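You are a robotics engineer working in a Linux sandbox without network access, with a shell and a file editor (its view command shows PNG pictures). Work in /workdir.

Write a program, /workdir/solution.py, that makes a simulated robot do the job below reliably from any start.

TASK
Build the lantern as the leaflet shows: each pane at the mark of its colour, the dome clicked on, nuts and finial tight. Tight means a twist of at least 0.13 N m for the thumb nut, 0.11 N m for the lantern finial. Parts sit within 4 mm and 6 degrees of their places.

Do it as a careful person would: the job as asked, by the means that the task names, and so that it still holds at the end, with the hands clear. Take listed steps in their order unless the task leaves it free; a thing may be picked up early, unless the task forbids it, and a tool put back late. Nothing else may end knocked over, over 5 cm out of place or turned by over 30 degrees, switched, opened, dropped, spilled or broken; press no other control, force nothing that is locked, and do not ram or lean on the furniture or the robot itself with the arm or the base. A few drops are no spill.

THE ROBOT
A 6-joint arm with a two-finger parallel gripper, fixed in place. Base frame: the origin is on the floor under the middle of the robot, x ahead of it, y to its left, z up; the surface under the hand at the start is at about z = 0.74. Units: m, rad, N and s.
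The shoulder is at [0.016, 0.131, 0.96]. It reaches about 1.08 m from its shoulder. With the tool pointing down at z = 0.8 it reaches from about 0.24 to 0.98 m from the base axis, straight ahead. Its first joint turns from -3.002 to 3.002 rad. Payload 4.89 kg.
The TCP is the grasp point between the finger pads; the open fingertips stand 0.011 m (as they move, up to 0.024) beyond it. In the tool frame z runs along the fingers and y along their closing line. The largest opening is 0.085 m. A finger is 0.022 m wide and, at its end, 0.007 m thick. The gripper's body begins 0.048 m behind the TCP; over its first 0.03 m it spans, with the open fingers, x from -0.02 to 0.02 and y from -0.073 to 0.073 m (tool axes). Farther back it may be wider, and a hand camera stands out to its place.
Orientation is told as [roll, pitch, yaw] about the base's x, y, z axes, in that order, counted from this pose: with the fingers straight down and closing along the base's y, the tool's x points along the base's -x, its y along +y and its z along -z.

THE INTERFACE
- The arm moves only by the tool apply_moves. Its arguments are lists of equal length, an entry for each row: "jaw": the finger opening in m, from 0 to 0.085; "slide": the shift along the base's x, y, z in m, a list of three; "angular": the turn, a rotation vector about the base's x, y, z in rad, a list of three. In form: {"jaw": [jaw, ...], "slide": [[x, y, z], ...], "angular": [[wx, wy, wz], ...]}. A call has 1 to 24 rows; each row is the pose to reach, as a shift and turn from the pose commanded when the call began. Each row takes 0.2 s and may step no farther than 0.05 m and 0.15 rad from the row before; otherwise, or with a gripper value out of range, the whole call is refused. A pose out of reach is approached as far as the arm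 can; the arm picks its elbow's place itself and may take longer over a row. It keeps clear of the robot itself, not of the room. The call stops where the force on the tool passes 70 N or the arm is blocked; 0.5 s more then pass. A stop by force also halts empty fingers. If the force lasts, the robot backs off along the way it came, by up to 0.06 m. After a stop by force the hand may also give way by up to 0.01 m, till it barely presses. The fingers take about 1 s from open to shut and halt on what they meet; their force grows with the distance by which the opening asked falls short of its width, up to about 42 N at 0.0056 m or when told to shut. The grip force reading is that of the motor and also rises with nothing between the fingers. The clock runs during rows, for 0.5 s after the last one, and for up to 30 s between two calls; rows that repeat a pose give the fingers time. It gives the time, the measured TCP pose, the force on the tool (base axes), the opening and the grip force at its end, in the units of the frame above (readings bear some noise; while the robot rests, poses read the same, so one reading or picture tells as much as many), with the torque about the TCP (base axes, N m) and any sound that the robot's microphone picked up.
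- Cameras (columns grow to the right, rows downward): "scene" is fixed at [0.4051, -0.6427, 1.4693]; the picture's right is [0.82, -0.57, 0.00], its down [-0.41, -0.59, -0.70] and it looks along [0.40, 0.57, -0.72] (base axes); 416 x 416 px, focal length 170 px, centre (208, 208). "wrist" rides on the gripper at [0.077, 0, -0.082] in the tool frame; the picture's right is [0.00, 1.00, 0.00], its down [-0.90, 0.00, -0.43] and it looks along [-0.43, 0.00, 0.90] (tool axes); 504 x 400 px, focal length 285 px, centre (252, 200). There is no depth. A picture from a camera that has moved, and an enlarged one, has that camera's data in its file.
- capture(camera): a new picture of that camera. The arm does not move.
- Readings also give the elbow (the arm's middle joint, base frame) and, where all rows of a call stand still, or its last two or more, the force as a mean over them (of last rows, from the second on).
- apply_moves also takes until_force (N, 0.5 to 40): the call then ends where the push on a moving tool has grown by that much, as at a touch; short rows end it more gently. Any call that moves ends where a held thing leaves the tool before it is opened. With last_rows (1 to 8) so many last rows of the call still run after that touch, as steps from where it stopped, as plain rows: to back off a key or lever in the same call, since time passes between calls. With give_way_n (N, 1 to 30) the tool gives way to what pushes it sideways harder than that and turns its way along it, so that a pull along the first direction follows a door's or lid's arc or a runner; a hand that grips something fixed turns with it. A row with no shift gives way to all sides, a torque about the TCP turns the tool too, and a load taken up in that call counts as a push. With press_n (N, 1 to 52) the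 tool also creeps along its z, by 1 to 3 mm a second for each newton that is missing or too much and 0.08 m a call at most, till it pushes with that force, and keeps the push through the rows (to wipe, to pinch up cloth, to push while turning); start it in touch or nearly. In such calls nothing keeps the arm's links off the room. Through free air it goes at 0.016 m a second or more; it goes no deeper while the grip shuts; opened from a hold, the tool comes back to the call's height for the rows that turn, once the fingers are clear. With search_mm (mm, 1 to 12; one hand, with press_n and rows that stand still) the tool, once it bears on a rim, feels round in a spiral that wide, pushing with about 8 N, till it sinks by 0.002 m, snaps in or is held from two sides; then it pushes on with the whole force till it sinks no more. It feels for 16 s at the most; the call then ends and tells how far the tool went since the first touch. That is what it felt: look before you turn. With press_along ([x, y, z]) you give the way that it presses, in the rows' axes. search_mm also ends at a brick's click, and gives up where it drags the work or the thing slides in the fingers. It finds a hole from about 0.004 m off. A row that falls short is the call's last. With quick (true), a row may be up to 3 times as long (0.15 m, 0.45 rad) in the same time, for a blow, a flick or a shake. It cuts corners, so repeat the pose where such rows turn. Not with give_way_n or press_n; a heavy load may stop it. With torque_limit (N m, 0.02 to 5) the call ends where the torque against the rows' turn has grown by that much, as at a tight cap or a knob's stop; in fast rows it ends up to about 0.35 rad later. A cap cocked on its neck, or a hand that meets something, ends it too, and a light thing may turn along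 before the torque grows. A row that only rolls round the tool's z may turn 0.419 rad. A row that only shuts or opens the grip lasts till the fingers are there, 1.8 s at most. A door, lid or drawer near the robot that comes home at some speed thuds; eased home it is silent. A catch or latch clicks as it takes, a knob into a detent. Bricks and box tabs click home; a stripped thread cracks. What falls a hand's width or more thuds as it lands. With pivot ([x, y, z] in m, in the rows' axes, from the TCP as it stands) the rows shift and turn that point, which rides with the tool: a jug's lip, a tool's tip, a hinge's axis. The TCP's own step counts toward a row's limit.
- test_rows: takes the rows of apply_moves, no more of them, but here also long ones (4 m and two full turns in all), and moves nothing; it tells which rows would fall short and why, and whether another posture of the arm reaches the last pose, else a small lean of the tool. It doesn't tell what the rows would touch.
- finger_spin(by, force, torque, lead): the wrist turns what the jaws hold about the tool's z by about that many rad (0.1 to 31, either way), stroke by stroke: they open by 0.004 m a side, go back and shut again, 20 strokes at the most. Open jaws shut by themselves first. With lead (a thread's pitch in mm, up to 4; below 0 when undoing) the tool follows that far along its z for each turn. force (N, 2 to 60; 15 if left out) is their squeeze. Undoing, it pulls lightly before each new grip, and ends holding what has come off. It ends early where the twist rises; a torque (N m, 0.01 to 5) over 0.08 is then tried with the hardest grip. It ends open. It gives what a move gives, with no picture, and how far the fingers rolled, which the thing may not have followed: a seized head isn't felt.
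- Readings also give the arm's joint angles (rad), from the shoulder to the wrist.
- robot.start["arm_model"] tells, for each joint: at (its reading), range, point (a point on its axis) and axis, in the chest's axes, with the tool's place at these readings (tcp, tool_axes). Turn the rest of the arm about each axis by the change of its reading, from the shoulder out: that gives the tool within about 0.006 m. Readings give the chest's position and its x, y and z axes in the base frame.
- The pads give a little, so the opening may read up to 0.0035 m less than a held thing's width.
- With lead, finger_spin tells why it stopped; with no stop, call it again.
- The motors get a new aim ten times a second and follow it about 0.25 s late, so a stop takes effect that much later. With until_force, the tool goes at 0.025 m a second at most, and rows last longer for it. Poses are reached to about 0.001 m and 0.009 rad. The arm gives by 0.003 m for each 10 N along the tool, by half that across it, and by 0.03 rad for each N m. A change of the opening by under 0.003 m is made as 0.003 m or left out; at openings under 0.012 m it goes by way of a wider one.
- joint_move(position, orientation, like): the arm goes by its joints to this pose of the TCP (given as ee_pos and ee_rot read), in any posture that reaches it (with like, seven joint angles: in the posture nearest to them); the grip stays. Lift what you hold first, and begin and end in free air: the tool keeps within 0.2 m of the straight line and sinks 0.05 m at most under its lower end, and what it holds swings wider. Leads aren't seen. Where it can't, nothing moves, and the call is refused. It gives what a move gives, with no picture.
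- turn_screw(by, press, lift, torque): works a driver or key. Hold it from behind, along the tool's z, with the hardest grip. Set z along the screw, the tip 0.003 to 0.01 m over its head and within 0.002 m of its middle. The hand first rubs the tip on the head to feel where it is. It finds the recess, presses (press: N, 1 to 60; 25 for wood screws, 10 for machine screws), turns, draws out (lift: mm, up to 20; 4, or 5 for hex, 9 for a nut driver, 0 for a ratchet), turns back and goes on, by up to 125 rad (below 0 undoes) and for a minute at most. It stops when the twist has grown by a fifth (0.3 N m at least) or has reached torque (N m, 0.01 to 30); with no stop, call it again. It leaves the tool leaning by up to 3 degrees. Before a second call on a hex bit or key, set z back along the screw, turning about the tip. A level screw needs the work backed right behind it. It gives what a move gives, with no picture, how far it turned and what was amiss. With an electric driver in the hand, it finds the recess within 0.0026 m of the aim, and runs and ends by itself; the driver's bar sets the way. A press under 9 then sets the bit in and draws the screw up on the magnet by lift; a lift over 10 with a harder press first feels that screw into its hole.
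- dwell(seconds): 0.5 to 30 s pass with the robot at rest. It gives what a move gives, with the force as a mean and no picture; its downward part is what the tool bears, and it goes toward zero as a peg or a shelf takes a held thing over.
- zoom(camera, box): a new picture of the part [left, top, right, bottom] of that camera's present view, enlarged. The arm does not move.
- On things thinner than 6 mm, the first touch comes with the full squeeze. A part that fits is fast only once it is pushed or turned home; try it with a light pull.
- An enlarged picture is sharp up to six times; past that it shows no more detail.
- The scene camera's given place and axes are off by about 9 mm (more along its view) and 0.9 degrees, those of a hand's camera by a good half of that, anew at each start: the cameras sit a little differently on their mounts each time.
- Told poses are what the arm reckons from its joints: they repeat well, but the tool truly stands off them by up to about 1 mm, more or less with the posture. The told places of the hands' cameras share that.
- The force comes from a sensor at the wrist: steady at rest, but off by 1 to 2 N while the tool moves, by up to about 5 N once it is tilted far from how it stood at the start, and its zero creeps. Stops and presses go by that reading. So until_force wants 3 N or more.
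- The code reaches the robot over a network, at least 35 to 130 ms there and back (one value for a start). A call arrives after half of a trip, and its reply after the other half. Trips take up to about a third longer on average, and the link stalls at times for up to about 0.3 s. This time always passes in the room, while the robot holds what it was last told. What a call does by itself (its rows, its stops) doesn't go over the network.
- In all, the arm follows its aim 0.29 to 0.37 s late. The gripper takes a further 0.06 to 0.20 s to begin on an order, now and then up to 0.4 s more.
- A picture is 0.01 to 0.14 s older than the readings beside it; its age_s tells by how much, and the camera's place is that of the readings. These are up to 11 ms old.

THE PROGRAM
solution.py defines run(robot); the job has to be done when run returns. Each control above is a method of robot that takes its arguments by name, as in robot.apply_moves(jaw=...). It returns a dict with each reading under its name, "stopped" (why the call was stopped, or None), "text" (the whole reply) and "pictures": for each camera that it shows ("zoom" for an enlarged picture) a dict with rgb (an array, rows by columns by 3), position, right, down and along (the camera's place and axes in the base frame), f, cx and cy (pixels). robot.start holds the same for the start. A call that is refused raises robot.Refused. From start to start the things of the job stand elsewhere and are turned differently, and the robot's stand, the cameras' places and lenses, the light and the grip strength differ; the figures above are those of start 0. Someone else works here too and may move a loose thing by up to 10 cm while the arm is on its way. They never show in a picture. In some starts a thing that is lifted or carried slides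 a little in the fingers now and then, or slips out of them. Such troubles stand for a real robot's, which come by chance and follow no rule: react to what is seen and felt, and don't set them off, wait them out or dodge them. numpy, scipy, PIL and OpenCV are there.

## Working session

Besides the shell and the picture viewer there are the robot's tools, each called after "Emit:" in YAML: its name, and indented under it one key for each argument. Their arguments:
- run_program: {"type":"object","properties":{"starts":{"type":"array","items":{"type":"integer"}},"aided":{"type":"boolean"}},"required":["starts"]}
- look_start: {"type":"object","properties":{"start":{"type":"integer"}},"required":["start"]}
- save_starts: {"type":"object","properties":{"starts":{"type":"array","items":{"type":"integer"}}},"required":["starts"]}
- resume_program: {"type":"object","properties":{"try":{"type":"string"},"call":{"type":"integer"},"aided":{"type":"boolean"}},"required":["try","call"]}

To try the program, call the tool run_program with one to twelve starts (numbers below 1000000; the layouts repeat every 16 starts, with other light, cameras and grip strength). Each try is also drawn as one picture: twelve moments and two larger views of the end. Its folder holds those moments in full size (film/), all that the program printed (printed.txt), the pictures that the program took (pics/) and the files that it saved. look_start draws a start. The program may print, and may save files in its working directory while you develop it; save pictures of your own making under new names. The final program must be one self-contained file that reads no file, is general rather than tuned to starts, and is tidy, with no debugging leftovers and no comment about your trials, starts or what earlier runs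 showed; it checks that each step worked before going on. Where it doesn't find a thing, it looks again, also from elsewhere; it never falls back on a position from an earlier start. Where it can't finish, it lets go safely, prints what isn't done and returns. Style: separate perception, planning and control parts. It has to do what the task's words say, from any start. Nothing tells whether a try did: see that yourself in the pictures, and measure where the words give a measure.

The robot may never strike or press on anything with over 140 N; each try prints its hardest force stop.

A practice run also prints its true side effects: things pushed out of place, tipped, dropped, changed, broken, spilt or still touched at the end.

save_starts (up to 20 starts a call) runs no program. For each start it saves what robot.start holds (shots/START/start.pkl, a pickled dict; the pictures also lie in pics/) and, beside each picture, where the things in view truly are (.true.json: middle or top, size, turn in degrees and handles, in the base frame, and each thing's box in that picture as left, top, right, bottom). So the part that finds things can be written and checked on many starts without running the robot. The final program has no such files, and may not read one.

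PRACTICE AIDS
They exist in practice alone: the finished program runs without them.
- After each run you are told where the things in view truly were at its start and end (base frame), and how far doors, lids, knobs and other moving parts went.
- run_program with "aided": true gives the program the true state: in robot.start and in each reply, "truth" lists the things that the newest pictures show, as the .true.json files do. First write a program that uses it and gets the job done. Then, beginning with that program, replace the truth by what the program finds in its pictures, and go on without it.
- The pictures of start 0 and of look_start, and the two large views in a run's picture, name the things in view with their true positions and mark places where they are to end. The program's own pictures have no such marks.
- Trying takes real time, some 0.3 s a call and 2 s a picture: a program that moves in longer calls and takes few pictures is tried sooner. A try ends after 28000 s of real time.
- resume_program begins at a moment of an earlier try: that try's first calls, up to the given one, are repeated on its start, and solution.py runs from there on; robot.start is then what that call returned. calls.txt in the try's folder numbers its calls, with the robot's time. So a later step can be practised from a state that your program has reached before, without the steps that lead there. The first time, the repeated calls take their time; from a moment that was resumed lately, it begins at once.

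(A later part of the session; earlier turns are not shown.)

```bash
cd /workdir && cat src/a_common.py src/a_models.py src/b_view.py
```

```text
"""Builds the lantern as its leaflet shows: candle holder, candle, eight panes,
crown, four nuts, dome, bead and finial.

Parts of this file: geometry and part models, perception, planning, control,
and the steps of the job. Poses are 4 x 4 matrices in the base frame; units are
m, rad and N.
"""
from dataclasses import dataclass, replace
from functools import cached_property, partial

import cv2
import numpy as np
from scipy import ndimage
from scipy.optimize import linear_sum_assignment
from scipy.spatial import ConvexHull, cKDTree
from scipy.spatial.transform import Rotation

MM = 1e-3
DEG = np.pi / 180
UP = np.array([0.0, 0.0, 1.0])


class Trouble(Exception):
    """A step did not work."""


# ======================================================================
# Geometry
# ======================================================================

def unit(v):
    return v / np.maximum(np.linalg.norm(v, axis=-1, keepdims=True), 1e-12)


def wrap(angle, period=2 * np.pi):
    return (angle + period / 2) % period - period / 2


def level(angle):
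    """The level unit vector of that bearing."""
    return np.array([np.cos(angle), np.sin(angle), 0.0])


def bearing(v):
    return np.arctan2(v[1], v[0])


def rotation(vector):
    return Rotation.from_rotvec(vector).as_matrix()


def rotation_vector(matrix):
    return Rotation.from_matrix(matrix).as_rotvec()


def rotation_between(a, b):
    """The shortest rotation vector that takes direction a to direction b."""
    axis = np.cross(a, b)
    return unit(axis) * np.arctan2(np.linalg.norm(axis), a @ b)


def pose(position=(0, 0, 0), axes=None):
    result = np.eye(4)
    result[:3, 3] = position
    if axes is not None:
        result[:3, :3] = axes
    return result


def standing(position, yaw=0.0):
    return pose(position, rotation(UP * yaw))


def shifted(p, shift):
    return pose(p[:3, 3] + shift, p[:3, :3])


def drawn_back(tool, distance):
    return shifted(tool, -distance * tool[:3, 2])


def inverse(p):
    return pose(-p[:3, :3].T @ p[:3, 3], p[:3, :3].T)


def transform(p, points):
    return np.asarray(points) @ p[:3, :3].T + p[:3, 3]


def lean_of(p):
    """The angle between a pose's z axis and the vertical."""
    return np.arccos(np.clip(p[2, 2], -1, 1))


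def blend(a, b, share):
    turn = rotation_vector(b[:3, :3] @ a[:3, :3].T)
    return pose(a[:3, 3] + share * (b[:3, 3] - a[:3, 3]), rotation(share * turn) @ a[:3, :3])


def apart(a, b):
    """How far two poses differ, with a turn counted at 0.15 m from its axis."""
    turn = rotation_vector(b[:3, :3] @ a[:3, :3].T)
    return max(np.linalg.norm(b[:3, 3] - a[:3, 3]), 0.15 * np.linalg.norm(turn))


def straight(a, b, step=0.02):
    """Poses on the straight way from a to b."""
    return [blend(a, b, share) for share in np.linspace(0, 1, 2 + int(apart(a, b) / step))]


FINGERS_DOWN = np.diag([-1.0, 1.0, -1.0])


def tool_axes(yaw, lean=0.0):
    """Fingers down at this yaw, then leant about their closing line so that
    they point ahead (away from the camera's side) by that angle."""
    return rotation(UP * yaw) @ rotation([0, -lean, 0]) @ FINGERS_DOWN


def circle(radius, z=0.0, centre=(0.0, 0.0), count=48, phase=0.0):
    a = phase + np.arange(count) * 2 * np.pi / count
    return np.stack([centre[0] + radius * np.cos(a), centre[1] + radius * np.sin(a),
                     np.full(count, z)], axis=1)


def box(xs, ys, zs):
    return np.array([[x, y, z] for x in xs for y in ys for z in zs], float)


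def planes_of(solid):
    """The faces of a convex solid, as rows of outward normal and offset."""
    return thinned(ConvexHull(solid).equations, 1e-4)


def is_hidden(points, eye, solids_planes):
    """For each point, whether its line to the eye runs through one of these convex solids."""
    hidden = np.zeros(len(points), bool)
    for planes in solids_planes:
        outside = points @ planes[:, :3].T + planes[:, 3] + 0.15 * MM
        rate = (eye - points) @ planes[:, :3].T
        crossing = -outside / np.where(abs(rate) < 1e-9, 1e-9, rate)
        enters = np.where(rate < -1e-9, crossing, 0).max(axis=1)
        leaves = np.where(rate > -1e-9, crossing, 1).min(axis=1)
        hidden |= enters < leaves
    return hidden


def thinned(points, spacing):
    return points[np.unique(np.round(points / spacing).astype(int), axis=0, return_index=True)[1]]


# ======================================================================
# Models of the parts and of the hand
# ======================================================================

@dataclass(eq=False)
class Shape:
    """A part as a union of convex solids, with its origin in the middle of its foot."""
    name: str
    finish: str
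    solids: list
    creases: tuple = ()     # lines along which its surface folds
    windows: tuple = ()     # pairs of rims between which the background shows
    is_round: bool = True
    grip: tuple = None      # in mm: width, height of the pads' hold, how far the tips go past it
    tilts: tuple = (90 * DEG,)      # of its axis, when it lies on its side

    @cached_property
    def vertices(self):
        return np.vstack(self.solids)

    @cached_property
    def height(self):
        return self.vertices[:, 2].max()

    @cached_property
    def radius(self):
        return np.linalg.norm(self.vertices[:, :2], axis=1).max()

    @cached_property
    def planes(self):
        return [planes_of(solid) for solid in self.solids]

    @cached_property
    def surface(self):
        """Points all over the part, some 4 mm apart."""
        points = []
        for solid in self.solids:
            for a, b, c in solid[ConvexHull(solid).simplices]:
                count = 2 + int(max(np.linalg.norm(b - a), np.linalg.norm(c - a)) / (3 * MM))
                u, v = np.mgrid[0:1:count * 1j, 0:1:count * 1j].reshape(2, -1, 1)
                points.append((a + u * (b - a) + v * (c - a))[(u + v <= 1.001)[:, 0]])
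        return thinned(np.vstack(points), 4 * MM)


def turned(*pieces):
    """Solids of revolution, each from its (radius, height) pairs in mm."""
    return [np.vstack([circle(r * MM, z * MM) for r, z in piece]) for piece in pieces]


def rims(*circles, centre=(0, 0)):
    """Closed level circles from their (radius, height) in mm."""
    return [circle(r * MM, z * MM, centre, 96)[np.r_[0:96, 0]] for r, z in circles]


def slab(length_x, length_y, foot, top):
    return box((-length_x / 2, length_x / 2), (-length_y / 2, length_y / 2), (foot, top)) * MM


def disc(radius, foot, top, centre=(0, 0), count=48, phase=0.0):
    return np.vstack([circle(radius * MM, z * MM, centre, count, phase) for z in (foot, top)])


# The cage: side k faces k * 45 degrees; a post stands between each two sides,
# and every other post has a stud.
SIDE_COLOURS = ("red", "green", "yellow", "blue") * 2
FLOOR_HEIGHT = 20 * MM
POST_HEIGHT, POST_WIDTH = 122 * MM, 23 * MM
STUD_HEIGHT = 135 * MM
SLOT_RADIUS = 74.2 * MM
MARKS = ((63.8 * MM, 5.7 * MM, 16 * MM), (83.8 * MM, 3.2 * MM, 18 * MM))  # radius, half sizes
POSTS = [81.5 * MM * level((22.5 + 45 * k) * DEG) for k in range(8)]
STUDS = POSTS[::2]
THREAD_PITCH_MM = 0.8

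RACK_POCKETS = np.array([-108, -36, 36, 108]) * MM
RACK_FLOOR, RACK_HEIGHT = 8 * MM, 30 * MM
CROWN_PLATE, COLLAR_RADIUS = 4 * MM, 47.5 * MM
SOCKET_DEPTH = 9 * MM
CUP_FLOOR = 50 * MM

CAGE = Shape("cage", "brass", [disc(95.8, 0, 20, count=8, phase=22.5 * DEG)]
             + [disc(10, 20, 122, post, 12) for post in POSTS], is_round=False)
STUD = Shape("stud", "steel", turned([(2.5, 0), (2.5, 31.8), (1.55, 33)]), rims((1.55, 33)))
# The sides of the crown's plate mirror the table, so its top face alone is modelled.
CROWN = Shape("crown", "brass", [disc(78, 3.7, 4, count=96), disc(49, 4, 20, count=96)]
              + [disc(9 if k % 2 else 12, 3.7, 4, post, 32) for k, post in enumerate(POSTS)],
              rims((49, 20), (46, 20)) + [rims((3.4, 4), centre=stud)[0] for stud in STUDS],
              windows=[np.split(disc(46, 0, 20, count=96), 2)], is_round=False)
RACK = Shape("rack", "wood", [slab(56, 288, 0, 8), slab(19, 288, 8, 30)], is_round=False)
RACK_LOAD = slab(12, 290, 30, 112)      # the room that a rack's panes may take
PANE = Shape("pane", "glass", [slab(4, 52, 0, 100)], is_round=False, grip=(4, 90, 12))
FLAT_PANE = Shape("pane", "glass", [slab(100, 52, 3.7, 4)], is_round=False)
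PANE_LYING_FLAT = pose([-50 * MM, 0, 2 * MM], rotation([0, 90 * DEG, 0]))
HOLDER = Shape("candle holder", "brass", turned(
    [(16.5, 0), (16.5, 11.5), (6, 18)], [(6, 18), (6, 40)], [(6, 40), (16, 46), (16, 68)]),
    rims((16.5, 11.5), (16, 68), (12.3, 68)), grip=(32, 59, 8))
CANDLE = Shape("candle", "wax", turned([(10.25, 0), (10.25, 54), (3, 58)]),
               rims((10.25, 54)), grip=(20.5, 44, 10))
NUT = Shape("thumb nut", "brass", turned([(10, 0), (10, 13), (9.2, 17), (4, 23)]),
            rims((10, 13), (4, 23)), grip=(20, 9, 6))
BEAD = Shape("bead", "green", turned([(9, 0), (14, 7), (14, 17), (9, 24)]),
             rims((9, 0), (4.4, 0), (9, 24), (4.4, 24)), grip=(28, 12, 7), tilts=(90 * DEG, 56 * DEG))
FINIAL = Shape("finial", "brass", turned([(10, 0), (12, 3), (12, 13), (7, 21)], [(7, 21), (1, 36)]),
               rims((12, 13)), grip=(24, 9, 6), tilts=(90 * DEG, 115 * DEG))
DOME = Shape("dome", "brass", turned(
    [(54.5, 0), (54.5, 12)],
    [(53, 12), (56, 19), (58.7, 30), (56.8, 37), (50.6, 48), (36, 60), (19, 68)],
    [(19, 68), (11, 76)], [(11, 76), (11, 96)], [(2.5, 96), (2.5, 127.6), (1.55, 128.8)]),
    rims((11, 96)), grip=(22, 87, 8))


SMALL_PARTS = (HOLDER, CANDLE, NUT, BEAD, FINIAL)
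KIT = [CROWN, DOME, RACK, RACK, HOLDER, CANDLE, BEAD, FINIAL] + [NUT] * 4
NOMINAL_TABLE_HEIGHT = 0.74


@dataclass(eq=False)
class Thing:
    """One part and where it is."""
    shape: Shape
    pose: np.ndarray
    colour: str = None
    seat: "Thing" = None    # what carries it: a rack or the cage

    @property
    def position(self):
        return self.pose[:3, 3]

    @property
    def middle(self):
        return transform(self.pose, self.shape.height / 2 * UP)

    @property
    def vertices(self):
        return transform(self.pose, self.shape.vertices)

    @property
    def yaw(self):
        return bearing(self.pose[:3, 0])

    @property
    def upright(self):
        return lean_of(self.pose) < 20 * DEG

    @property
    def solids(self):
        return [transform(self.pose, solid) for solid in self.shape.solids]

    @property
    def root(self):
        """The thing on the table that carries this one, or this one itself."""
        return self.seat.root if self.seat else self

    def __str__(self):
        return f"{self.colour} {self.shape.name}" if self.colour else self.shape.name


def surround(thing, margin):
    """Points round a thing, that far from it."""
    return np.vstack([thing.vertices + shift for shift in circle(margin, count=4)])


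def pocket_pose(rack, index):
    return rack.pose @ pose([0, RACK_POCKETS[index], RACK_FLOOR])


def slot_pose(cage, side):
    angle = side * 45 * DEG
    return cage.pose @ standing(SLOT_RADIUS * level(angle) + FLOOR_HEIGHT * UP, angle)


def stud_poses(cage):
    return [cage.pose @ pose(stud + (STUD_HEIGHT - STUD.height) * UP) for stud in STUDS]


def resting(shape, point, direction, tilt):
    """The pose of a part that touches the table with its foot's middle above the point
    and its axis tilted in that direction."""
    axes = rotation(UP * direction) @ rotation([0, tilt, 0])
    return pose(point - (shape.vertices @ axes[2]).min() * UP, axes)


# The hand camera's nominal place in the tool frame; its axes are right, down, along.
CAMERA_MOUNT = pose([0.077, 0.0, -0.0808],
                    rotation([0, -25.49 * DEG, 0]) @ rotation(UP * 90 * DEG))
PAD_HALF_WIDTH = 11 * MM


def fingertip_depth(opening):
    """How far the fingertips stand beyond the TCP; they swing on links."""
    link = 57 * MM
    return 24 * MM - link + np.sqrt(link ** 2 - (opening / 2 - 6 * MM) ** 2)


def finger_solids(opening):
    """Pads, their backs and their links, in the tool frame."""
    y, tip = opening / 2 / MM, fingertip_depth(opening) / MM
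    one_side = [
        box((-11, 11), (y, y + 7), (tip - 38, tip)),
        box((-8, 8), (y + 7, y + 14), (tip - 38, tip - 9)),
        np.vstack([box((-14, 14), (y, y + 20), [tip - 34]),
                   box((-20, 20), (0.3 * y, 62 + 0.26 * y), [-50]),
                   box((-14, 14), [56 + 0.4 * y], [-33 - 0.25 * y])])]
    return [solid * [MM, side * MM, MM] for solid in one_side for side in (-1, 1)]


# ======================================================================
# Perception
# ======================================================================

def ramp(x, zero, one):
    return np.clip((x - zero) / (one - zero), 0, 1).astype(np.float32)


def sample(image, pixels):
    """Interpolated values of an image at an array of (column, row) places."""
    flat = np.clip(pixels.reshape(-1, 2) - 0.5, -9, 9999).astype(np.float32)
    count = len(flat)
    flat = np.vstack([flat, np.zeros((1000 - count % 1000, 2), np.float32)]).reshape(-1, 1000, 2)
    values = cv2.remap(image, flat, None, cv2.INTER_LINEAR, borderMode=cv2.BORDER_REPLICATE)
    return values.reshape((-1,) + image.shape[2:])[:count].reshape(pixels.shape[:-1] + image.shape[2:])


class Camera:
    """What is learnt about a camera: how it truly sits, and how blue it shows the table."""

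    def __init__(self):
        self.correction = np.eye(4)
        self.table_blueness = 0.17

    def learn_table_colour(self, views):
        values = np.concatenate([view.blueness()[view.rgb[..., 2] > 40][::7] for view in views])
        self.table_blueness = np.median(values[values > 0.08])


class View:
    """One picture, with its geometry and its colour maps."""

    def __init__(self, picture, camera, opening=None):
        self.rgb = np.asarray(picture["rgb"], np.uint8)
        self.f, self.centre = picture["f"], np.array([picture["cx"], picture["cy"]])
        u, _, vt = np.linalg.svd(np.stack([picture[k] for k in ("right", "down", "along")], axis=1))
        self.told = pose(picture["position"], u @ vt)
        self.size = np.array(self.rgb.shape[1::-1])
        self.camera, self.opening = camera, opening
        self.load = []      # the solids of a held part

    @property
    def pose(self):
        return self.told @ self.camera.correction

    @property
    def tool(self):
        return self.told @ inverse(CAMERA_MOUNT)

    def project(self, points, camera_pose=None):
        q = transform(inverse(self.pose if camera_pose is None else camera_pose), points)
        return self.centre + self.f * q[..., :2] / np.maximum(q[..., 2:], 5 * MM)

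    def on_plane(self, pixels, z):
        rays = np.c_[(pixels - self.centre) / self.f, np.ones(len(pixels))] @ self.pose[:3, :3].T
        eye = self.pose[:3, 3]
        return eye + rays * ((z - eye[2]) / np.minimum(rays[:, 2:], -0.05))

    def scale(self, point):
        """Pixels per metre at that point."""
        return self.f / max(transform(inverse(self.pose), point)[2], 0.02)
< truncated lines 419-469 >
...en),
            "wood": warm * (1 - green), "steel": 1 - tinted, "tinted": tinted,
            "wax": (1 - bluish) * (1 - warm) * (1 - green) * ramp(g, 35, 60)}
        return {name: (255 * values + 0.5).astype(np.uint8) for name, values in maps.items()}

    def likeness(self, name, pixels=None):
        """How much these pixels, or all, look like the table, a part, a material or a colour: 0 to 1."""
        return (self.maps[name] if pixels is None else sample(self.maps[name], pixels)) / np.float32(255)


@dataclass
class Edges:
    """Points on a model's edges as one view should show them."""
    view: View
    points: np.ndarray      # in the base frame
    normals: np.ndarray     # outward, in the picture
    sides: tuple = None     # what is expected inside and outside the edge, if that is known
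    mirrors: bool = False   # whether the inside may mirror the outside

    def where(self, keep):
        return replace(self, points=self.points[keep], normals=self.normals[keep])

    def within(self, mask):
        return self.where(sample(mask, self.view.project(self.points)) > 0.9)

    def evidence(self, shifts, gap):
        """For each shift of the model, how many points have the expected two sides."""
        pixels = self.view.project(self.points + shifts[:, None])
        step = gap * self.normals
        if self.sides is None:
            left, here, right = sample(self.view.smooth(), np.stack([pixels - step, pixels, pixels + step]))
            return ramp((abs(left - here) + abs(right - here)).max(axis=2), 4, 20).sum(axis=1)
        inner, outer = self.sides
        return (self.view.likeness(inner, pixels - step) * self.view.likeness(outer, pixels + step)).sum(axis=1)

    def measure(self, reach):
        """The best edge along each normal: its pixel, and whether there is one."""
        expected = self.view.project(self.points)
        steps = np.arange(-np.ceil(reach) - 5, np.ceil(reach) + 5.1, 0.5)
        line = expected[:, None] + steps[:, None] * self.normals[:, None]
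        along = self.normals[:, None, ::-1] * [1, -1]
        colours = sample(self.view.rgb.astype(np.float32), np.stack([line - along, line, line + along])).mean(axis=0)
        slope = 2 * np.linalg.norm(ndimage.gaussian_filter1d(colours, 2, axis=1, order=1), axis=2)
        support = 1.0
        if self.sides:
            inner, outer = (ndimage.uniform_filter1d(self.view.likeness(side, line), 5, axis=1)
                            for side in self.sides)
            support = np.maximum(inner[:, 4:-16], 0.4 * self.mirrors) * outer[:, 16:-4]
        before, here, after = slope[:, 9:-11], slope[:, 10:-10], slope[:, 11:-9]
        offsets = steps[10:-10]
        is_edge = (here >= before) & (here > after) & (here > 2.5) & (support > 0.3)
        score = is_edge * support * np.sqrt(here) / (1 + (offsets / (reach + 1)) ** 2)
        best = (np.arange(len(score)), score.argmax(axis=1))
        bend = np.minimum(before[best] - 2 * here[best] + after[best], -1e-6)
        offset = offsets[best[1]] + np.clip(0.25 * (before[best] - after[best]) / bend, -0.5, 0.5)
        return expected + offset[:, None] * self.normals, is_edge[best]


class Contour:
    """The outline of a convex solid in a view."""

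    def __init__(self, view, solid):
        pixels = view.project(solid)
        order = cv2.convexHull(pixels.astype(np.float32), returnPoints=False)[:, 0]
        self.corners, self.pixels = solid[order], pixels[order]
        sides = np.roll(self.pixels, -1, axis=0) - self.pixels
        self.lengths = np.linalg.norm(sides, axis=1) + 1e-9
        self.normals = unit(sides[:, ::-1] * [1, -1])

    def contains(self, pixels):
        return (pixels @ self.normals.T < (self.pixels * self.normals).sum(axis=1)).all(axis=1)

    def samples(self, spacing):
        ends = np.cumsum(self.lengths)
        at = np.arange(spacing / 2, ends[-1], spacing)
        side = np.searchsorted(ends, at)
        left = ((ends[side] - at) / self.lengths[side])[:, None]
        following = np.roll(self.corners, -1, axis=0)
        return left * self.corners[side] + (1 - left) * following[side], self.normals[side]


CLOSE_SCALE = 1.3 / MM     # from this scale on, a picture shows creases and reflections


def edge_spacing(view, shape, at):
    return np.clip(view.scale(at[:3, 3]) * max(shape.radius, shape.height / 2) / 30, 2.0, 4.0)


def outline_edges(view, shape, at, sides=("part", "table")):
    """The silhouette of a shape."""
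    spacing = edge_spacing(view, shape, at)
    contours = [Contour(view, transform(at, solid)) for solid in shape.solids]
    points, normals = [], []
    for contour in contours:
        p, n = contour.samples(spacing)
        outside = view.project(p) + 0.3 * n
        keep = ~np.any([other.contains(outside) for other in contours], axis=0)
        points.append(p[keep])
        normals.append(n[keep])
    for rims in shape.windows:
        pair = [Contour(view, transform(at, rim)) for rim in rims]
        for contour, other in (pair, pair[::-1]):
            p, n = contour.samples(spacing)
            keep = other.contains(view.project(p))
            points.append(p[keep])
            normals.append(-n[keep])
    return Edges(view, np.vstack(points), np.vstack(normals), sides,
                 shape.finish == "brass" and view.scale(at[:3, 3]) > CLOSE_SCALE)


def crease_edges(view, shape, at):
    """The creases of a shape that it turns to the camera."""
    spacing = edge_spacing(view, shape, at)
    points, normals = [np.zeros((0, 3))], [np.zeros((0, 2))]
    for line in shape.creases:
        steps = np.diff(view.project(transform(at, line)), axis=0)
        marks = np.r_[0, np.cumsum(np.linalg.norm(steps, axis=1) + 1e-9)]
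        count = max(6, int(marks[-1] / spacing))
        places = (np.arange(count) + 0.5) / count * marks[-1]
        points.append(np.stack([np.interp(places, marks, line[:, k]) for k in range(3)], axis=1))
        normals.append(unit(steps[np.searchsorted(marks, places) - 1, ::-1] * [1, -1]))
    points = np.vstack(points)
    hidden = is_hidden(points, (inverse(at) @ view.pose)[:3, 3], shape.planes)
    return Edges(view, transform(at, points), np.vstack(normals)).where(~hidden)


def visible_edges(view, shape, at, blockers):
    """The silhouette and creases of a shape before any background. blockers holds the
    planes of the solids that may hide it."""
    frame = np.pad(np.ones(view.size[::-1] - 6, np.float32), 3)
    both = [outline_edges(view, shape, at, None).within(frame), crease_edges(view, shape, at).within(frame)]
    return [edges.where(~is_hidden(edges.points, view.pose[:3, 3], blockers)) for edges in both]


def mark_edges(view, at, clear):
    """The borders of the cage's marks; the yellow ones differ too little from brass."""
    result = []
    for colour, looks in (("red", "red"), ("green", "green"), ("blue", "bluish")):
        points, normals = [], []
        for side in np.flatnonzero(np.array(SIDE_COLOURS) == colour):
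            for radius, half_x, half_y in MARKS:
                mark = box((radius - half_x, radius + half_x), (-half_y, half_y), [FLOOR_HEIGHT])
                mark = transform(at @ standing((0, 0, 0), side * 45 * DEG), mark)
                p, n = Contour(view, mark).samples(2.5 * MM * view.scale(mark[0]))
                points.append(p)
                normals.append(n)
        result.append(Edges(view, np.vstack(points), np.vstack(normals), (looks, "brass")).within(clear))
    return result


def motion(twist):
    return pose(twist[3:], rotation(twist[:3]))


def solve(residuals, x, spread, tolerance, weight):
    """Robust Gauss-Newton steps. spread is how far each unknown is expected to be from
    zero; an unknown with no spread stays fixed."""
    x, free = x.copy(), np.flatnonzero(spread)
    for _ in range(4):
        r = residuals(x)
        slopes = np.stack([(residuals(x + 1e-6 * np.eye(len(x))[k]) - r) / 1e-6 for k in free], 1)
        w = weight / (1 + (r / tolerance) ** 2) ** 2
        prior = 1 / spread[free] ** 2
        x[free] -= np.linalg.solve(slopes.T @ (w[:, None] * slopes) + np.diag(prior),
                                   slopes.T @ (w * r) + prior * x[free])
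    return x


@dataclass
class Fit:
    pose: np.ndarray
    share: float    # of the model's visible edge points, those that the pictures bear out
    count: int      # and their number


def fit_edges(edges_at, start, spread, reach, frame=None):
    """Moves a model till its edges lie on those of the pictures.

    edges_at(pose) gives the model's Edges. spread holds the expected turns and shifts
    in frame (by default the base's axes at the model's origin). reach is how far the
    edges may be off at first."""
    frame = pose(start[:3, 3]) if frame is None else frame
    twist, current, share, count = np.zeros(6), start, 0.0, 0
    for distance in np.geomspace(reach, 0.7 * MM, 4):
        matches, total = [], 0
        for edges in edges_at(current):
            total += len(edges.points)
            if len(edges.points):
                scale = edges.view.scale(current[:3, 3])
                pixels, found = edges.measure(max(2.0, distance * scale))
                matches.append((edges.view, transform(inverse(current), edges.points[found]),
                                pixels[found], edges.normals[found] / max(1.0, 0.4 * MM * scale),
                                min(distance * scale, distance / (0.4 * MM))))
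        found = sum(len(match[1]) for match in matches)
        if found < 8:
            return Fit(start, 0.0, 0)

        def moved(x):
            return frame @ motion(x) @ inverse(frame) @ start

        def residuals(x):
            at = moved(x)
            return np.concatenate([((view.project(transform(at, points)) - pixels) * n).sum(axis=1)
                                   for view, points, pixels, n, _ in matches])

        tolerance = max(1.2, 0.7 * max(match[4] for match in matches))
        twist = solve(residuals, twist, np.array(spread, float), tolerance, min(1.0, 80 / found))
        current, count = moved(twist), int((abs(residuals(twist)) < 1.2).sum())
        share = count / total
    return Fit(current, share, count)


def best_shift(edges, centre, shifts, step):
    """Of these shifts, about step apart, the one that the pictures bear out best, and
    the share of the edge points that do."""
    edges = [e for e in edges if len(e.points)]
    if not edges:
        return np.zeros(3), 0.0
    votes = sum(e.evidence(shifts, max(1.5, 0.8 * step * e.view.scale(centre))) for e in edges)
    share = votes / sum(len(e.points) for e in edges)
    lengths = np.linalg.norm(shifts, axis=1)
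    best = np.argmax(share - 0.02 * lengths / max(lengths.max(), step))
    return shifts[best], share[best]


def fit_level(edges_at, guesses, radius, turns, finest=1.5 * MM):
    """Fits a model at a known height, within radius of one of the guesses."""
    step = max(radius / 6, finest)
    grid = np.arange(-round(radius / step), round(radius / step) + 1) * step
    tried = [(best_shift(edges_at(at), at[:3, 3], box(grid, grid, [0]), step), at) for at in guesses]
    (shift, _), at = max(tried, key=lambda entry: entry[0][1])
    return fit_edges(edges_at, shifted(at, shift), (0, 0, 10 * DEG * turns, 0.02, 0.02, 0), 1.5 * step + MM)


def fit_on_table(views, shape, guesses, radius, hidden_by=()):
    """Fits the best of these poses of a shape that rests on the table."""
    masks = [view.clear(hidden_by) for view in views]

    def edges_at(at):
        edges = [outline_edges(view, shape, at).within(clear) for view, clear in zip(views, masks)]
        return edges + [crease_edges(view, shape, at).within(clear) for view, clear in zip(views, masks)
                        if view.scale(at[:3, 3]) > CLOSE_SCALE]

    return fit_level(edges_at, guesses, radius, not shape.is_round or lean_of(guesses[0]) > 20 * DEG)


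def fit_raised(view, shape, guess, radius, hidden_by=()):
    """Fits a shape that stands on the lantern."""
    blockers, clear = [planes_of(solid) for solid in hidden_by], view.clear()

    def edges_at(at):
        return [edges.within(clear) for edges in visible_edges(view, shape, at, blockers)]

    if shape is not STUD:
        return fit_level(edges_at, [guess], radius, not shape.is_round, 0.5 * MM)
    # A stud's thread is full of edges; its grey colour tells its outline from them.
    outline, tip = edges_at(guess)
    grid = np.arange(-radius, radius, 0.3 * MM)
    shift, _ = best_shift([outline, tip] + 2 * [replace(outline, sides=("steel", "tinted"))],
                          guess[:3, 3], box(grid, grid, [0]), 0.4 * MM)
    return fit_edges(edges_at, shifted(guess, shift), (0, 0, 0, 0.02, 0.02, 0), 0.7 * MM)


def fit_cage(views, guesses, radius, hidden_by=(), carried=()):
    """Fits the best of these poses of the cage by its marks. hidden_by holds solids
    that stay where they are, carried those that go with the cage, in its frame."""
    def edges_at(at):
        own = [transform(at, solid) for solid in CAGE.solids[1:] + list(carried)]
        return [e for view in views for e in mark_edges(view, at, view.clear(own + list(hidden_by)))]

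    return fit_level(edges_at, guesses, radius, True)


def calibrate(camera, views, cage_pose):
    """Finds how the hand camera truly sits from views of the cage from many sides.
    Returns the cage's refined pose."""
    matches = []
    for view in views:
        fit = fit_cage([view], [cage_pose @ standing((0, 0, 0), a * DEG) for a in (-3, 0, 3)], 0.02)
        clear = view.clear([transform(fit.pose, s) for s in CAGE.solids[1:]], 8 * MM)
        fit = fit_edges(lambda at: mark_edges(view, at, clear), fit.pose, [0.05] * 3 + [0.02] * 3, 2 * MM)
        parts = [(e.points, e.normals) + e.measure(2.5) for e in mark_edges(view, fit.pose, clear)
                 if len(e.points)]
        if fit.count >= 60:
            points, normals, pixels, found = (np.concatenate(p) for p in zip(*parts))
            matches.append((view, transform(inverse(fit.pose), points[found]), pixels[found], normals[found]))
    if len(matches) < len(views) - 1:
        raise Trouble("the cage's marks do not show")

    def cage_at(x):
        return pose(x[6:9]) @ cage_pose @ standing((0, 0, 0), x[9])

    def errors(x):
        return [((view.project(transform(cage_at(x), points), view.told @ motion(x[:6])) - pixels)
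                 * normals).sum(axis=1) for view, points, pixels, normals in matches]

    x, spread = np.zeros(10), np.array([0.01] * 3 + [4 * MM] * 3 + [0.02, 0.02, 0, 0.1])
    for tolerance in (50, 10, 3):
        x = solve(lambda y: np.concatenate(errors(y)), x, spread, tolerance, 0.2)
    if max(np.percentile(abs(e), 70) / view.scale(cage_pose[:3, 3])
           for e, (view, *_) in zip(errors(x), matches)) > 0.8 * MM:
        raise Trouble("the views of the cage disagree")
    camera.correction = motion(x[:6])
    return cage_at(x)
```

```bash
cd /workdir && sed -n 55,120p src/b_view.py
```

```text
        rays = np.c_[(pixels - self.centre) / self.f, np.ones(len(pixels))] @ self.pose[:3, :3].T
        eye = self.pose[:3, 3]
        return eye + rays * ((z - eye[2]) / np.minimum(rays[:, 2:], -0.05))

    def scale(self, point):
        """Pixels per metre at that point."""
        return self.f / max(transform(inverse(self.pose), point)[2], 0.02)

    def cover(self, solids, margin=0):
        """The mask of the pixels that these solids hide."""
        mask = np.zeros(self.rgb.shape[:2], np.uint8)
        for solid in solids:
            corners = np.clip(self.project(solid) - 0.5, -4000, 4000).round().astype(np.int32)
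            cv2.fillConvexPoly(mask, cv2.convexHull(corners), 1)
        if margin:
            mask = cv2.dilate(mask, cv2.getStructuringElement(cv2.MORPH_ELLIPSE, (2 * margin + 1,) * 2))
        return mask.astype(np.float32)

    @cached_property
    def finger_distance(self):
        """For each pixel, how many pixels it is from the fingers."""
        fingers = self.cover([transform(self.tool, solid) for solid in finger_solids(self.opening)])
        distance = cv2.distanceTransform(1 - fingers.astype(np.uint8), cv2.DIST_L2, 3)
        return np.minimum(distance, 255).astype(np.uint8)

    def clear(self, solids=(), finger_margin=2 * MM):
        """The mask of the pixels hidden neither by the fingers and their load nor by these solids."""
        mask = 1 - self.cover(list(solids) + self.load, 2)
        mask *= self.finger_distance > min(finger_margin * self.scale(self.tool[:3, 3]), 200)
        mask[:3] = mask[-3:] = mask[:, :3] = mask[:, -3:] = 0
        return mask

    def smooth(self):
        return cv2.GaussianBlur(self.rgb.astype(np.float32), (0, 0), 0.8)

    def blueness(self):
        r, g, b = cv2.split(self.smooth())
        rest = np.maximum(r, g)
        return (b - rest) / (b + rest + 16)

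    @cached_property
    def maps(self):
        r, g, b = cv2.split(self.smooth())
        blueness, usual = self.blueness(), self.camera.table_blueness
        warmth = (r - b) / (r + b + 16)
        hue = (g - b) / np.maximum(r - b, 1)    # 0 for red, 1 for yellow
        bluish = ramp(blueness, 0.25 * usual, 0.6 * usual)
        blue = ramp(blueness, 1.7 * usual, 2.1 * usual)
        green = ramp((g - r) / (g + r + 16), 0.05, 0.2) * ramp(blueness, 0.04, -0.02)
        warm = ramp(warmth, 0.0, 0.15)
        table = bluish * (1 - blue)
        most, least = np.maximum(np.maximum(r, g), b), np.minimum(np.minimum(r, g), b)
        tinted = ramp((most - least) / (most + 16), 0.15, 0.35)
        maps = {
            "table": table, "part": 1 - table, "bluish": bluish, "blue": blue, "green": green,
            "red": ramp(warmth, 0.15, 0.3) * ramp(hue, 0.4, 0.25),
            "yellow": ramp(warmth, 0.25, 0.45) * ramp(hue, 0.55, 0.7) * (1 - green),
            "brass": warm * ramp(hue, 0.3, 0.45) * (1 - green),
            "wood": warm * (1 - green), "steel": 1 - tinted, "tinted": tinted,
            "wax": (1 - bluish) * (1 - warm) * (1 - green) * ramp(g, 35, 60)}
        return {name: (255 * values + 0.5).astype(np.uint8) for name, values in maps.items()}

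    def likeness(self, name, pixels=None):
        """How much these pixels, or all, look like the table, a part, a material or a colour: 0 to 1."""
        return (self.maps[name] if pixels is None else sample(self.maps[name], pixels)) / np.float32(255)
```

```bash
cd /workdir && cat src/b_find.py
```

```text
def largest_patch(mask):
    patches, _ = ndimage.label(mask)
    return patches == 1 + np.bincount(patches.ravel(), minlength=2)[1:].argmax()


def table_outline(picture, height):
    """The corners of the table top, roughly, from the fixed camera's picture."""
    view = View(picture, Camera())
    blueness = view.blueness()
    blue = (blueness > 0.115) & (blueness < 0.3) & (view.rgb[..., 2] > 35)
    pixels = np.argwhere(largest_patch(ndimage.binary_opening(blue, np.ones((5, 5)))))[:, ::-1]
    if len(pixels) < 100:
        raise Trouble("the table does not show")
    return cv2.convexHull(view.on_plane(pixels + 0.5, height)[:, :2].astype(np.float32))


class FloorMap:
    """The table from above: where it is bare, and where no view shows it."""

    CELL = 3 * MM
    REACH = 1.35

    def __init__(self, views, height):
        self.height = height
        axis = np.arange(-self.REACH, self.REACH, self.CELL)
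        self.shown, seen_bare = np.zeros((2, len(axis), len(axis)), np.uint8)
        self.warm = np.zeros(self.shown.shape, np.float32)
        for view in views:
            corners = self.cells(view.on_plane(box((0, view.size[0]), (0, view.size[1]), [0])[:, :2], height))
            (x0, y0), (x1, y1) = np.clip([corners.min(axis=0), corners.max(axis=0)], 0, len(axis))
            if x0 == x1 or y0 == y1:
                continue
            x, y = np.meshgrid(axis[x0:x1], axis[y0:y1], indexing="ij")
            pixels = view.project(np.stack([x, y, np.full(x.shape, height + 4 * MM)], axis=-1))
            shown = sample(view.clear(finger_margin=8 * MM), pixels) > 0.9
            self.shown[x0:x1, y0:y1] += shown
            table = cv2.erode(view.likeness("table"), np.ones((3, 3)))
            seen_bare[x0:x1, y0:y1] += shown & (sample(table, pixels) > 0.6)
            self.warm[x0:x1, y0:y1] += shown * view.likeness("wood", pixels)
        self.bare = seen_bare > 0.22 * self.shown
        self.warm /= np.maximum(self.shown, 1)

    def cells(self, points):
        return np.round((np.asarray(points)[..., :2] + self.REACH) / self.CELL).astype(int)

    def point(self, cell):
        return np.r_[np.array(cell) * self.CELL - self.REACH, self.height]

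    def points(self, mask):
        cells = np.argwhere(mask)
        return np.c_[cells * self.CELL - self.REACH, np.full(len(cells), self.height)]

    def at(self, grid, points):
        cells = np.clip(self.cells(points), 0, len(grid) - 1)
        return grid[cells[..., 0], cells[..., 1]]

    def footprint(self, solids, margin=0.0):
        mask = np.zeros(self.bare.shape, np.uint8)
        for solid in filter(len, solids):
            cv2.fillConvexPoly(mask, cv2.convexHull(self.cells(solid)[:, ::-1].astype(np.int32)), 1)
        return self.distance_to(mask > 0) <= margin

    def distance_to(self, mask):
        return cv2.distanceTransform((~mask).astype(np.uint8), cv2.DIST_L2, 5) * self.CELL

    @cached_property
    def top(self):
        """The table top: the hull of the largest bare patch."""
        robot_foot = self.footprint([circle(0.36)])
        points = self.points(largest_patch(ndimage.binary_opening(self.bare & ~robot_foot, iterations=4)))
        return self.footprint([points])

    @cached_property
    def inside(self):
        """How far each cell is from the table's edge."""
        return self.distance_to(~self.top)

    def covered_on(self, table):
        return (self.shown > 0) & ~self.bare & (table.inside > 0.01)

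    @cached_property
    def covered(self):
        return self.covered_on(self)

    def stencils(self, shape, yaw):
        """Averaging kernels for the inside of a shape's footprint and for the rim round it."""
        half = int(shape.radius / self.CELL) + 6
        mask = np.zeros((2 * half + 1, 2 * half + 1), np.uint8)
        for value, solids in ((1, shape.solids), (0, [window[0] for window in shape.windows])):
            for solid in solids:
                cells = np.round(solid @ rotation(UP * yaw).T / self.CELL)[:, 1::-1] + half
                cv2.fillConvexPoly(mask, cv2.convexHull(cells.astype(np.int32)), value)
        core = cv2.erode(mask, np.ones((3, 3)))
        rim = cv2.dilate(mask, np.ones((11, 11))) - cv2.dilate(mask, np.ones((3, 3)))
        return [(kernel / kernel.sum()).astype(np.float32) for kernel in (core, rim)]

    def matches(self, shape, yaws, covered, count):
        """The poses at which a large shape's footprint best fits the covered cells."""
        cells = np.argwhere(ndimage.binary_opening(covered))
        if not len(cells) or not count:
            return []
        low, high = np.maximum(cells.min(axis=0) - 8, 0), cells.max(axis=0) + 8
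        window = np.s_[low[0]:high[0], low[1]:high[1]]
        full = (covered * np.clip(0.5 + self.warm, 0, 1))[window].astype(np.float32)
        best, turn = np.zeros((2,) + full.shape, np.float32)
        for yaw in yaws:
            core, rim = self.stencils(shape, yaw)
            inside = cv2.filter2D(full, -1, core, borderType=cv2.BORDER_CONSTANT)
            around = cv2.filter2D(covered[window].astype(np.float32), -1, rim, borderType=cv2.BORDER_CONSTANT)
            score = inside * inside * inside * (1 - around)
            turn[score > best], best = yaw, np.maximum(best, score)
        poses = []
        while len(poses) < count and best.max() > 0.2:
            x, y = np.unravel_index(best.argmax(), best.shape)
            poses.append(standing(self.point(low + (x, y)), turn[x, y]))
            best[max(x - 15, 0):x + 15, max(y - 15, 0):y + 15] = 0
        return poses

    def blobs(self, covered):
        """The middles of the covered patches that may be small parts."""
        depth = ndimage.gaussian_filter(self.distance_to(~covered), 1)
        peaks = (depth == ndimage.maximum_filter(depth, 9)) & (depth > 4 * MM) & (depth < 0.03)
        return self.points(peaks)

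    @cached_property
    def walls(self):
        """Points of the walls that may stand behind the table's far edges."""
        outside = self.distance_to(self.top)
        ring = (outside > 0.04) & (outside < 0.045)
        points = self.points(ring)
        outward = np.stack([slope[ring] for slope in np.gradient(outside)], axis=1)
        feet = thinned(points[(outward * points[:, :2]).sum(axis=1) > 0], 0.02)
        return np.vstack([feet + z * UP for z in np.arange(0, 0.8, 0.02)])

    @cached_property
    def leaflet(self):
        """Points that fill the leaflet's stand, a wedge behind its straight front edge."""
        white = ndimage.uniform_filter(self.covered * (1 - self.warm), 15) > 0.4
        paper = largest_patch(white) & self.covered
        rim = self.points(paper & (self.distance_to(self.bare) < 0.012))
        if len(rim) < 150:
            return np.zeros((0, 3))
        middle, lines = self.points(paper).mean(axis=0), []
        for angle in np.arange(0, 180, 1.5) * DEG:
            counts, borders = np.histogram(rim @ level(angle), np.arange(-2, 2, 0.012))
            lines.append((counts.max(), angle, borders[counts.argmax()] + 0.006))
        _, angle, offset = max(lines)
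        behind = np.sign(middle @ level(angle) - offset)
        frame = standing(offset * level(angle) + self.height * UP, bearing(behind * level(angle)))
        local = transform(inverse(frame), self.points(paper))
        ends = np.percentile(local[local[:, 0] < 0.06, 1], [0, 100])
        filling = np.mgrid[-0.008:0.21:0.01, ends[0] - 0.005:ends[1] + 0.015:0.01, 0:0.28:0.01].reshape(3, -1).T
        return transform(frame, filling[filling[:, 2] < 1.4 * filling[:, 0] + 0.012])


def views_of(views, point, count):
    """The views that show this point best: unhidden and from close above."""
    shown = [view for view in views if sample(view.clear(finger_margin=8 * MM), view.project(point)) > 0.9]
    return sorted(shown, key=lambda view: np.linalg.norm(view.pose[:3, 3] - point))[:count]


def finish_share(views, thing):
    """How much of a thing's silhouette has the colour of its material."""
    masks = [view.cover(thing.solids) * view.clear() for view in views]
    total = sum((mask * view.likeness(thing.shape.finish)).sum() for view, mask in zip(views, masks))
    return total / max(sum(mask.sum() for mask in masks), 1)


def find_cage(views, floor, carried=()):
    """The cage's pose, or None."""
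    for guess in floor.matches(CAGE, np.arange(0, 45, 15) * DEG, floor.covered, 3):
        turns = [guess @ standing((0, 0, 0), a * DEG) for a in range(0, 180, 5)]
        for view in views_of(views, guess[:3, 3], 3):
            fit = fit_cage([view], turns, 0.018, carried=carried)
            if fit.share > 0.4 and fit.count > 25:
                return fit.pose
    return None


def pane_colour(view, at):
    """The colour of the pane that a view from the front shows at this pose, or None."""
    face = view.project(transform(at, box([0], np.linspace(-19, 19, 9), np.linspace(60, 90, 7)) * MM))
    shares = {colour: view.likeness(colour, face).mean() for colour in SIDE_COLOURS}
    colour = max(shares, key=shares.get)
    return colour if shares[colour] > 0.4 else None


def fit_rack(views, guess, radius, hidden_by=()):
    """Fits a rack's outline, leaving out what its panes may hide."""
    panes = [transform(guess, RACK_LOAD)]
    turns = [guess @ standing((0, 0, 0), a * DEG) for a in (-2, 0, 2)]
    return fit_on_table(views, RACK, turns, radius, panes + list(hidden_by))


def fit_crown(views, guess, radius, turns=(0, 45)):
    fits = [fit_on_table(views, CROWN, [guess @ standing((0, 0, 0), a * DEG)], radius) for a in turns]
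    return max(fits, key=lambda fit: fit.share)


def fit_resting(views, shape, point, radius, hidden_by):
    """Fits a small part near a point of the table in each of the ways in which it can rest."""
    half = shape.height / 2
    fits = [fit_on_table(views, shape, [pose(point)], radius, hidden_by)]
    for tilt in shape.tilts:
        guesses = [resting(shape, point - min(shape.radius, half) * np.sin(tilt) * level(a), a, tilt)
                   for a in np.arange(0, 360, 20) * DEG]
        fits.append(fit_on_table(views, shape, guesses, max(half - shape.radius, radius), hidden_by))
    return fits


def identify(views, point, shapes, hidden_by=()):
    """Which of these small parts stands or lies at the point: (thing, score)."""
    best = (None, 0.0)
    for shape in shapes:
        if finish_share(views, Thing(Shape("", shape.finish, [disc(6, 4, 16)]), pose(point))) < 0.35:
            continue
        for fit in fit_resting(views, shape, point, 8 * MM, hidden_by):
            thing = Thing(shape, fit.pose)
            score = fit.share * min(1.0, finish_share(views, thing) / 0.6)
            if not thing.upright and shape is not FINIAL:
                score -= 0.08
            if score > best[1]:
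                best = (thing, score)
    return best


def find_things(views, table, known, wanted, closer):
    """Finds parts of the wanted shapes (a list, with repeats) among what the known things
    leave unexplained. table is the map of the whole table; closer(point) gives closer
    views of a point where these leave a doubt."""
    floor, found = FloorMap(views, table.height), []

    def solids():
        return [solid for thing in known + found for solid in thing.solids]

    def unexplained():
        return floor.covered_on(table) & ~floor.footprint(solids() + [table.leaflet], 6 * MM)

    def missing(shape):
        return wanted.count(shape) - sum(thing.shape is shape for thing in found)

    def is_new(point):
        return all(np.linalg.norm((thing.middle - point)[:2]) > 0.02 for thing in known + found)

    for shape, yaws in ((CROWN, range(0, 45, 5)), (DOME, [0]), (RACK, range(0, 180, 3))):
        for _ in range(missing(shape)):
            for guess in floor.matches(shape, np.array(yaws) * DEG, unexplained(), 3):
                near = views_of(views, guess[:3, 3], 4)
                fit = (fit_rack(near, guess, 0.012) if shape is RACK else
                       fit_crown(near, guess, 0.012) if shape is CROWN else
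                       fit_on_table(near, shape, [guess], 0.012))
                if fit.share > 0.4:
                    found.append(Thing(shape, fit.pose))
                    break

    for guess in floor.matches(FLAT_PANE, np.arange(0, 180, 5) * DEG, unexplained(), 3 * missing(PANE)):
        fit = fit_on_table(closer(guess[:3, 3]), FLAT_PANE, [guess], 0.012, solids())
        if fit.share > 0.55 and missing(PANE):
            found.append(Thing(PANE, fit.pose @ PANE_LYING_FLAT))

    small = [shape for shape in SMALL_PARTS if shape in wanted]
    tall = solids() + [transform(t.pose, RACK_LOAD) for t in known + found if t.shape is RACK]
    guesses = [(*identify(views_of(views, point, 3), point, small, tall), point)
               for point in (floor.blobs(unexplained()) if small else [])]
    for thing, score, point in sorted(guesses, key=lambda guess: -guess[1]):
        if score > 0.1 and any(map(missing, small)) and is_new(thing.middle):
            if score < 0.7 or not missing(thing.shape):
                thing, score = identify(closer(point), point, list(filter(missing, small)), tall)
            if score > 0.55 and is_new(thing.middle):
                found.append(thing)
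    return found


def fit_thing(views, thing, radius, hidden_by):
    """Fits a thing that should be within radius of where it was."""
    if thing.seat:
        return fit_raised(views[0], thing.shape, thing.pose, radius, hidden_by)
    if thing.shape is CAGE:
        return fit_cage(views, [thing.pose], radius, hidden_by)
    if thing.shape is RACK:
        return fit_rack(views, thing.pose, radius, hidden_by)
    if thing.shape is PANE:
        fit = fit_on_table(views, FLAT_PANE, [thing.pose @ inverse(PANE_LYING_FLAT)], radius, hidden_by)
        return replace(fit, pose=fit.pose @ PANE_LYING_FLAT)
    fit = fit_on_table(views, thing.shape, [thing.pose], radius, hidden_by)
    if thing.shape in SMALL_PARTS and fit.share < 0.75:     # it may have rolled or tipped
        below = np.r_[thing.middle[:2], thing.vertices[:, 2].min()]
        other = max(fit_resting(views, thing.shape, below, radius, hidden_by), key=lambda fit: fit.share)
        if other.share > max(fit.share + 0.1, 0.7):
            return other
    return fit


def fit_in_hand(view, shape, hold, lifted):
    """Fits a held part. While it rests its height is known; once lifted it may have
    slid down. The crown, held at its rim, may also have turned any way."""
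    fingers = [planes_of(transform(view.tool, solid)) for solid in finger_solids(view.opening)]

    def edges_at(at):
        return visible_edges(view, shape, at, fingers)

    start, pads = view.tool @ hold, view.tool @ pose([0, 0, 0.012])
    if lifted:
        slides = np.arange(0, 14, 0.5)[:, None] * MM * -UP
        start = shifted(start, best_shift(edges_at(start), start[:3, 3], slides, 0.5 * MM)[0])
    if shape is CROWN:
        fits = [fit_edges(edges_at, start @ standing((0, 0, 0), turn * DEG),
                          [2 * DEG] * 3 + [2 * MM, 0.6 * MM, 2 * MM], 4 * MM, pads) for turn in (0, -3, 3)]
        return max(fits, key=lambda fit: fit.count)
    spread = (0.15 * MM, 0.15 * MM, 2 * MM) if lifted else (1.5 * MM, 0.6 * MM, 0.1 * MM)
    return fit_edges(edges_at, start, (0, 0.3 * DEG, 0, *spread), 2 * MM, pads)


class Scene:
    """What is known of the table and of the things on it."""

    def __init__(self, height):
        self.height = height
        self.floor = None
        self.things = []
        self.held = None        # the thing in the hand
        self.hold = None        # and its pose in the tool frame

    @property
    def cage(self):
        return self.all(CAGE)[0]

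    @property
    def surroundings(self):
        return np.zeros((0, 3)) if self.floor is None else np.vstack([self.floor.walls, self.floor.leaflet])

    def all(self, shape):
        return [thing for thing in self.things if thing.shape is shape]

    def on(self, seat):
        return [thing for thing in self.things if thing.seat is seat]

    def is_vacant(self, seat, place):
        return all(np.linalg.norm(thing.position - place[:3, 3]) > 0.025 for thing in self.on(seat))

    def family(self, thing):
        """All that stands on the table in one piece with this thing."""
        return [other for other in self.things if other.root is thing.root]

    def carried(self, thing):
        """The solids of all that a thing on the table carries, in its frame."""
        return [transform(inverse(thing.pose), solid) for other in self.family(thing)
                if other is not thing for solid in other.solids]

    def move(self, thing, to):
        """Notes a thing's new pose; what it carries goes along."""
        change = to @ inverse(thing.pose)
        for carried in self.on(thing):
            self.move(carried, change @ carried.pose)
        thing.pose = to

    def refit(self, thing, views, radius=0.012):
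        """Updates a thing's pose from new views; returns whether they show it there."""
        fit = fit_thing(views, thing, radius, self.hiding(views[0], thing))
        if fit.share < (0.8 if thing.shape is STUD else 0.5) or fit.count < 20:
            return False
        self.move(thing, fit.pose)
        return True

    def shows(self, thing, view):
        """Whether the view shows a thing where it is thought to be."""
        if thing.shape is PANE and thing.upright:
            return pane_colour(view, thing.pose) == thing.colour
        fit = fit_thing([view], thing, 3 * MM, self.hiding(view, thing))
        return fit.share > 0.5 and fit.count > 30 and apart(fit.pose, thing.pose) < 2.5 * MM

    def hiding(self, view, thing):
        """The solids of the other things that may stand in front of this one, but for thin rods."""
        solids, eye = [], view.pose[:3, 3]
        for other in self.things:
            if other is not thing and other is not self.held:
                gap = np.linalg.norm((other.position - thing.position)[:2])
                if gap < other.shape.radius + thing.shape.radius + np.linalg.norm((eye - thing.position)[:2]):
                    solids += [solid for solid in other.solids if np.ptp(solid[:, :2], axis=0).max() > 6 * MM]
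        return solids
```

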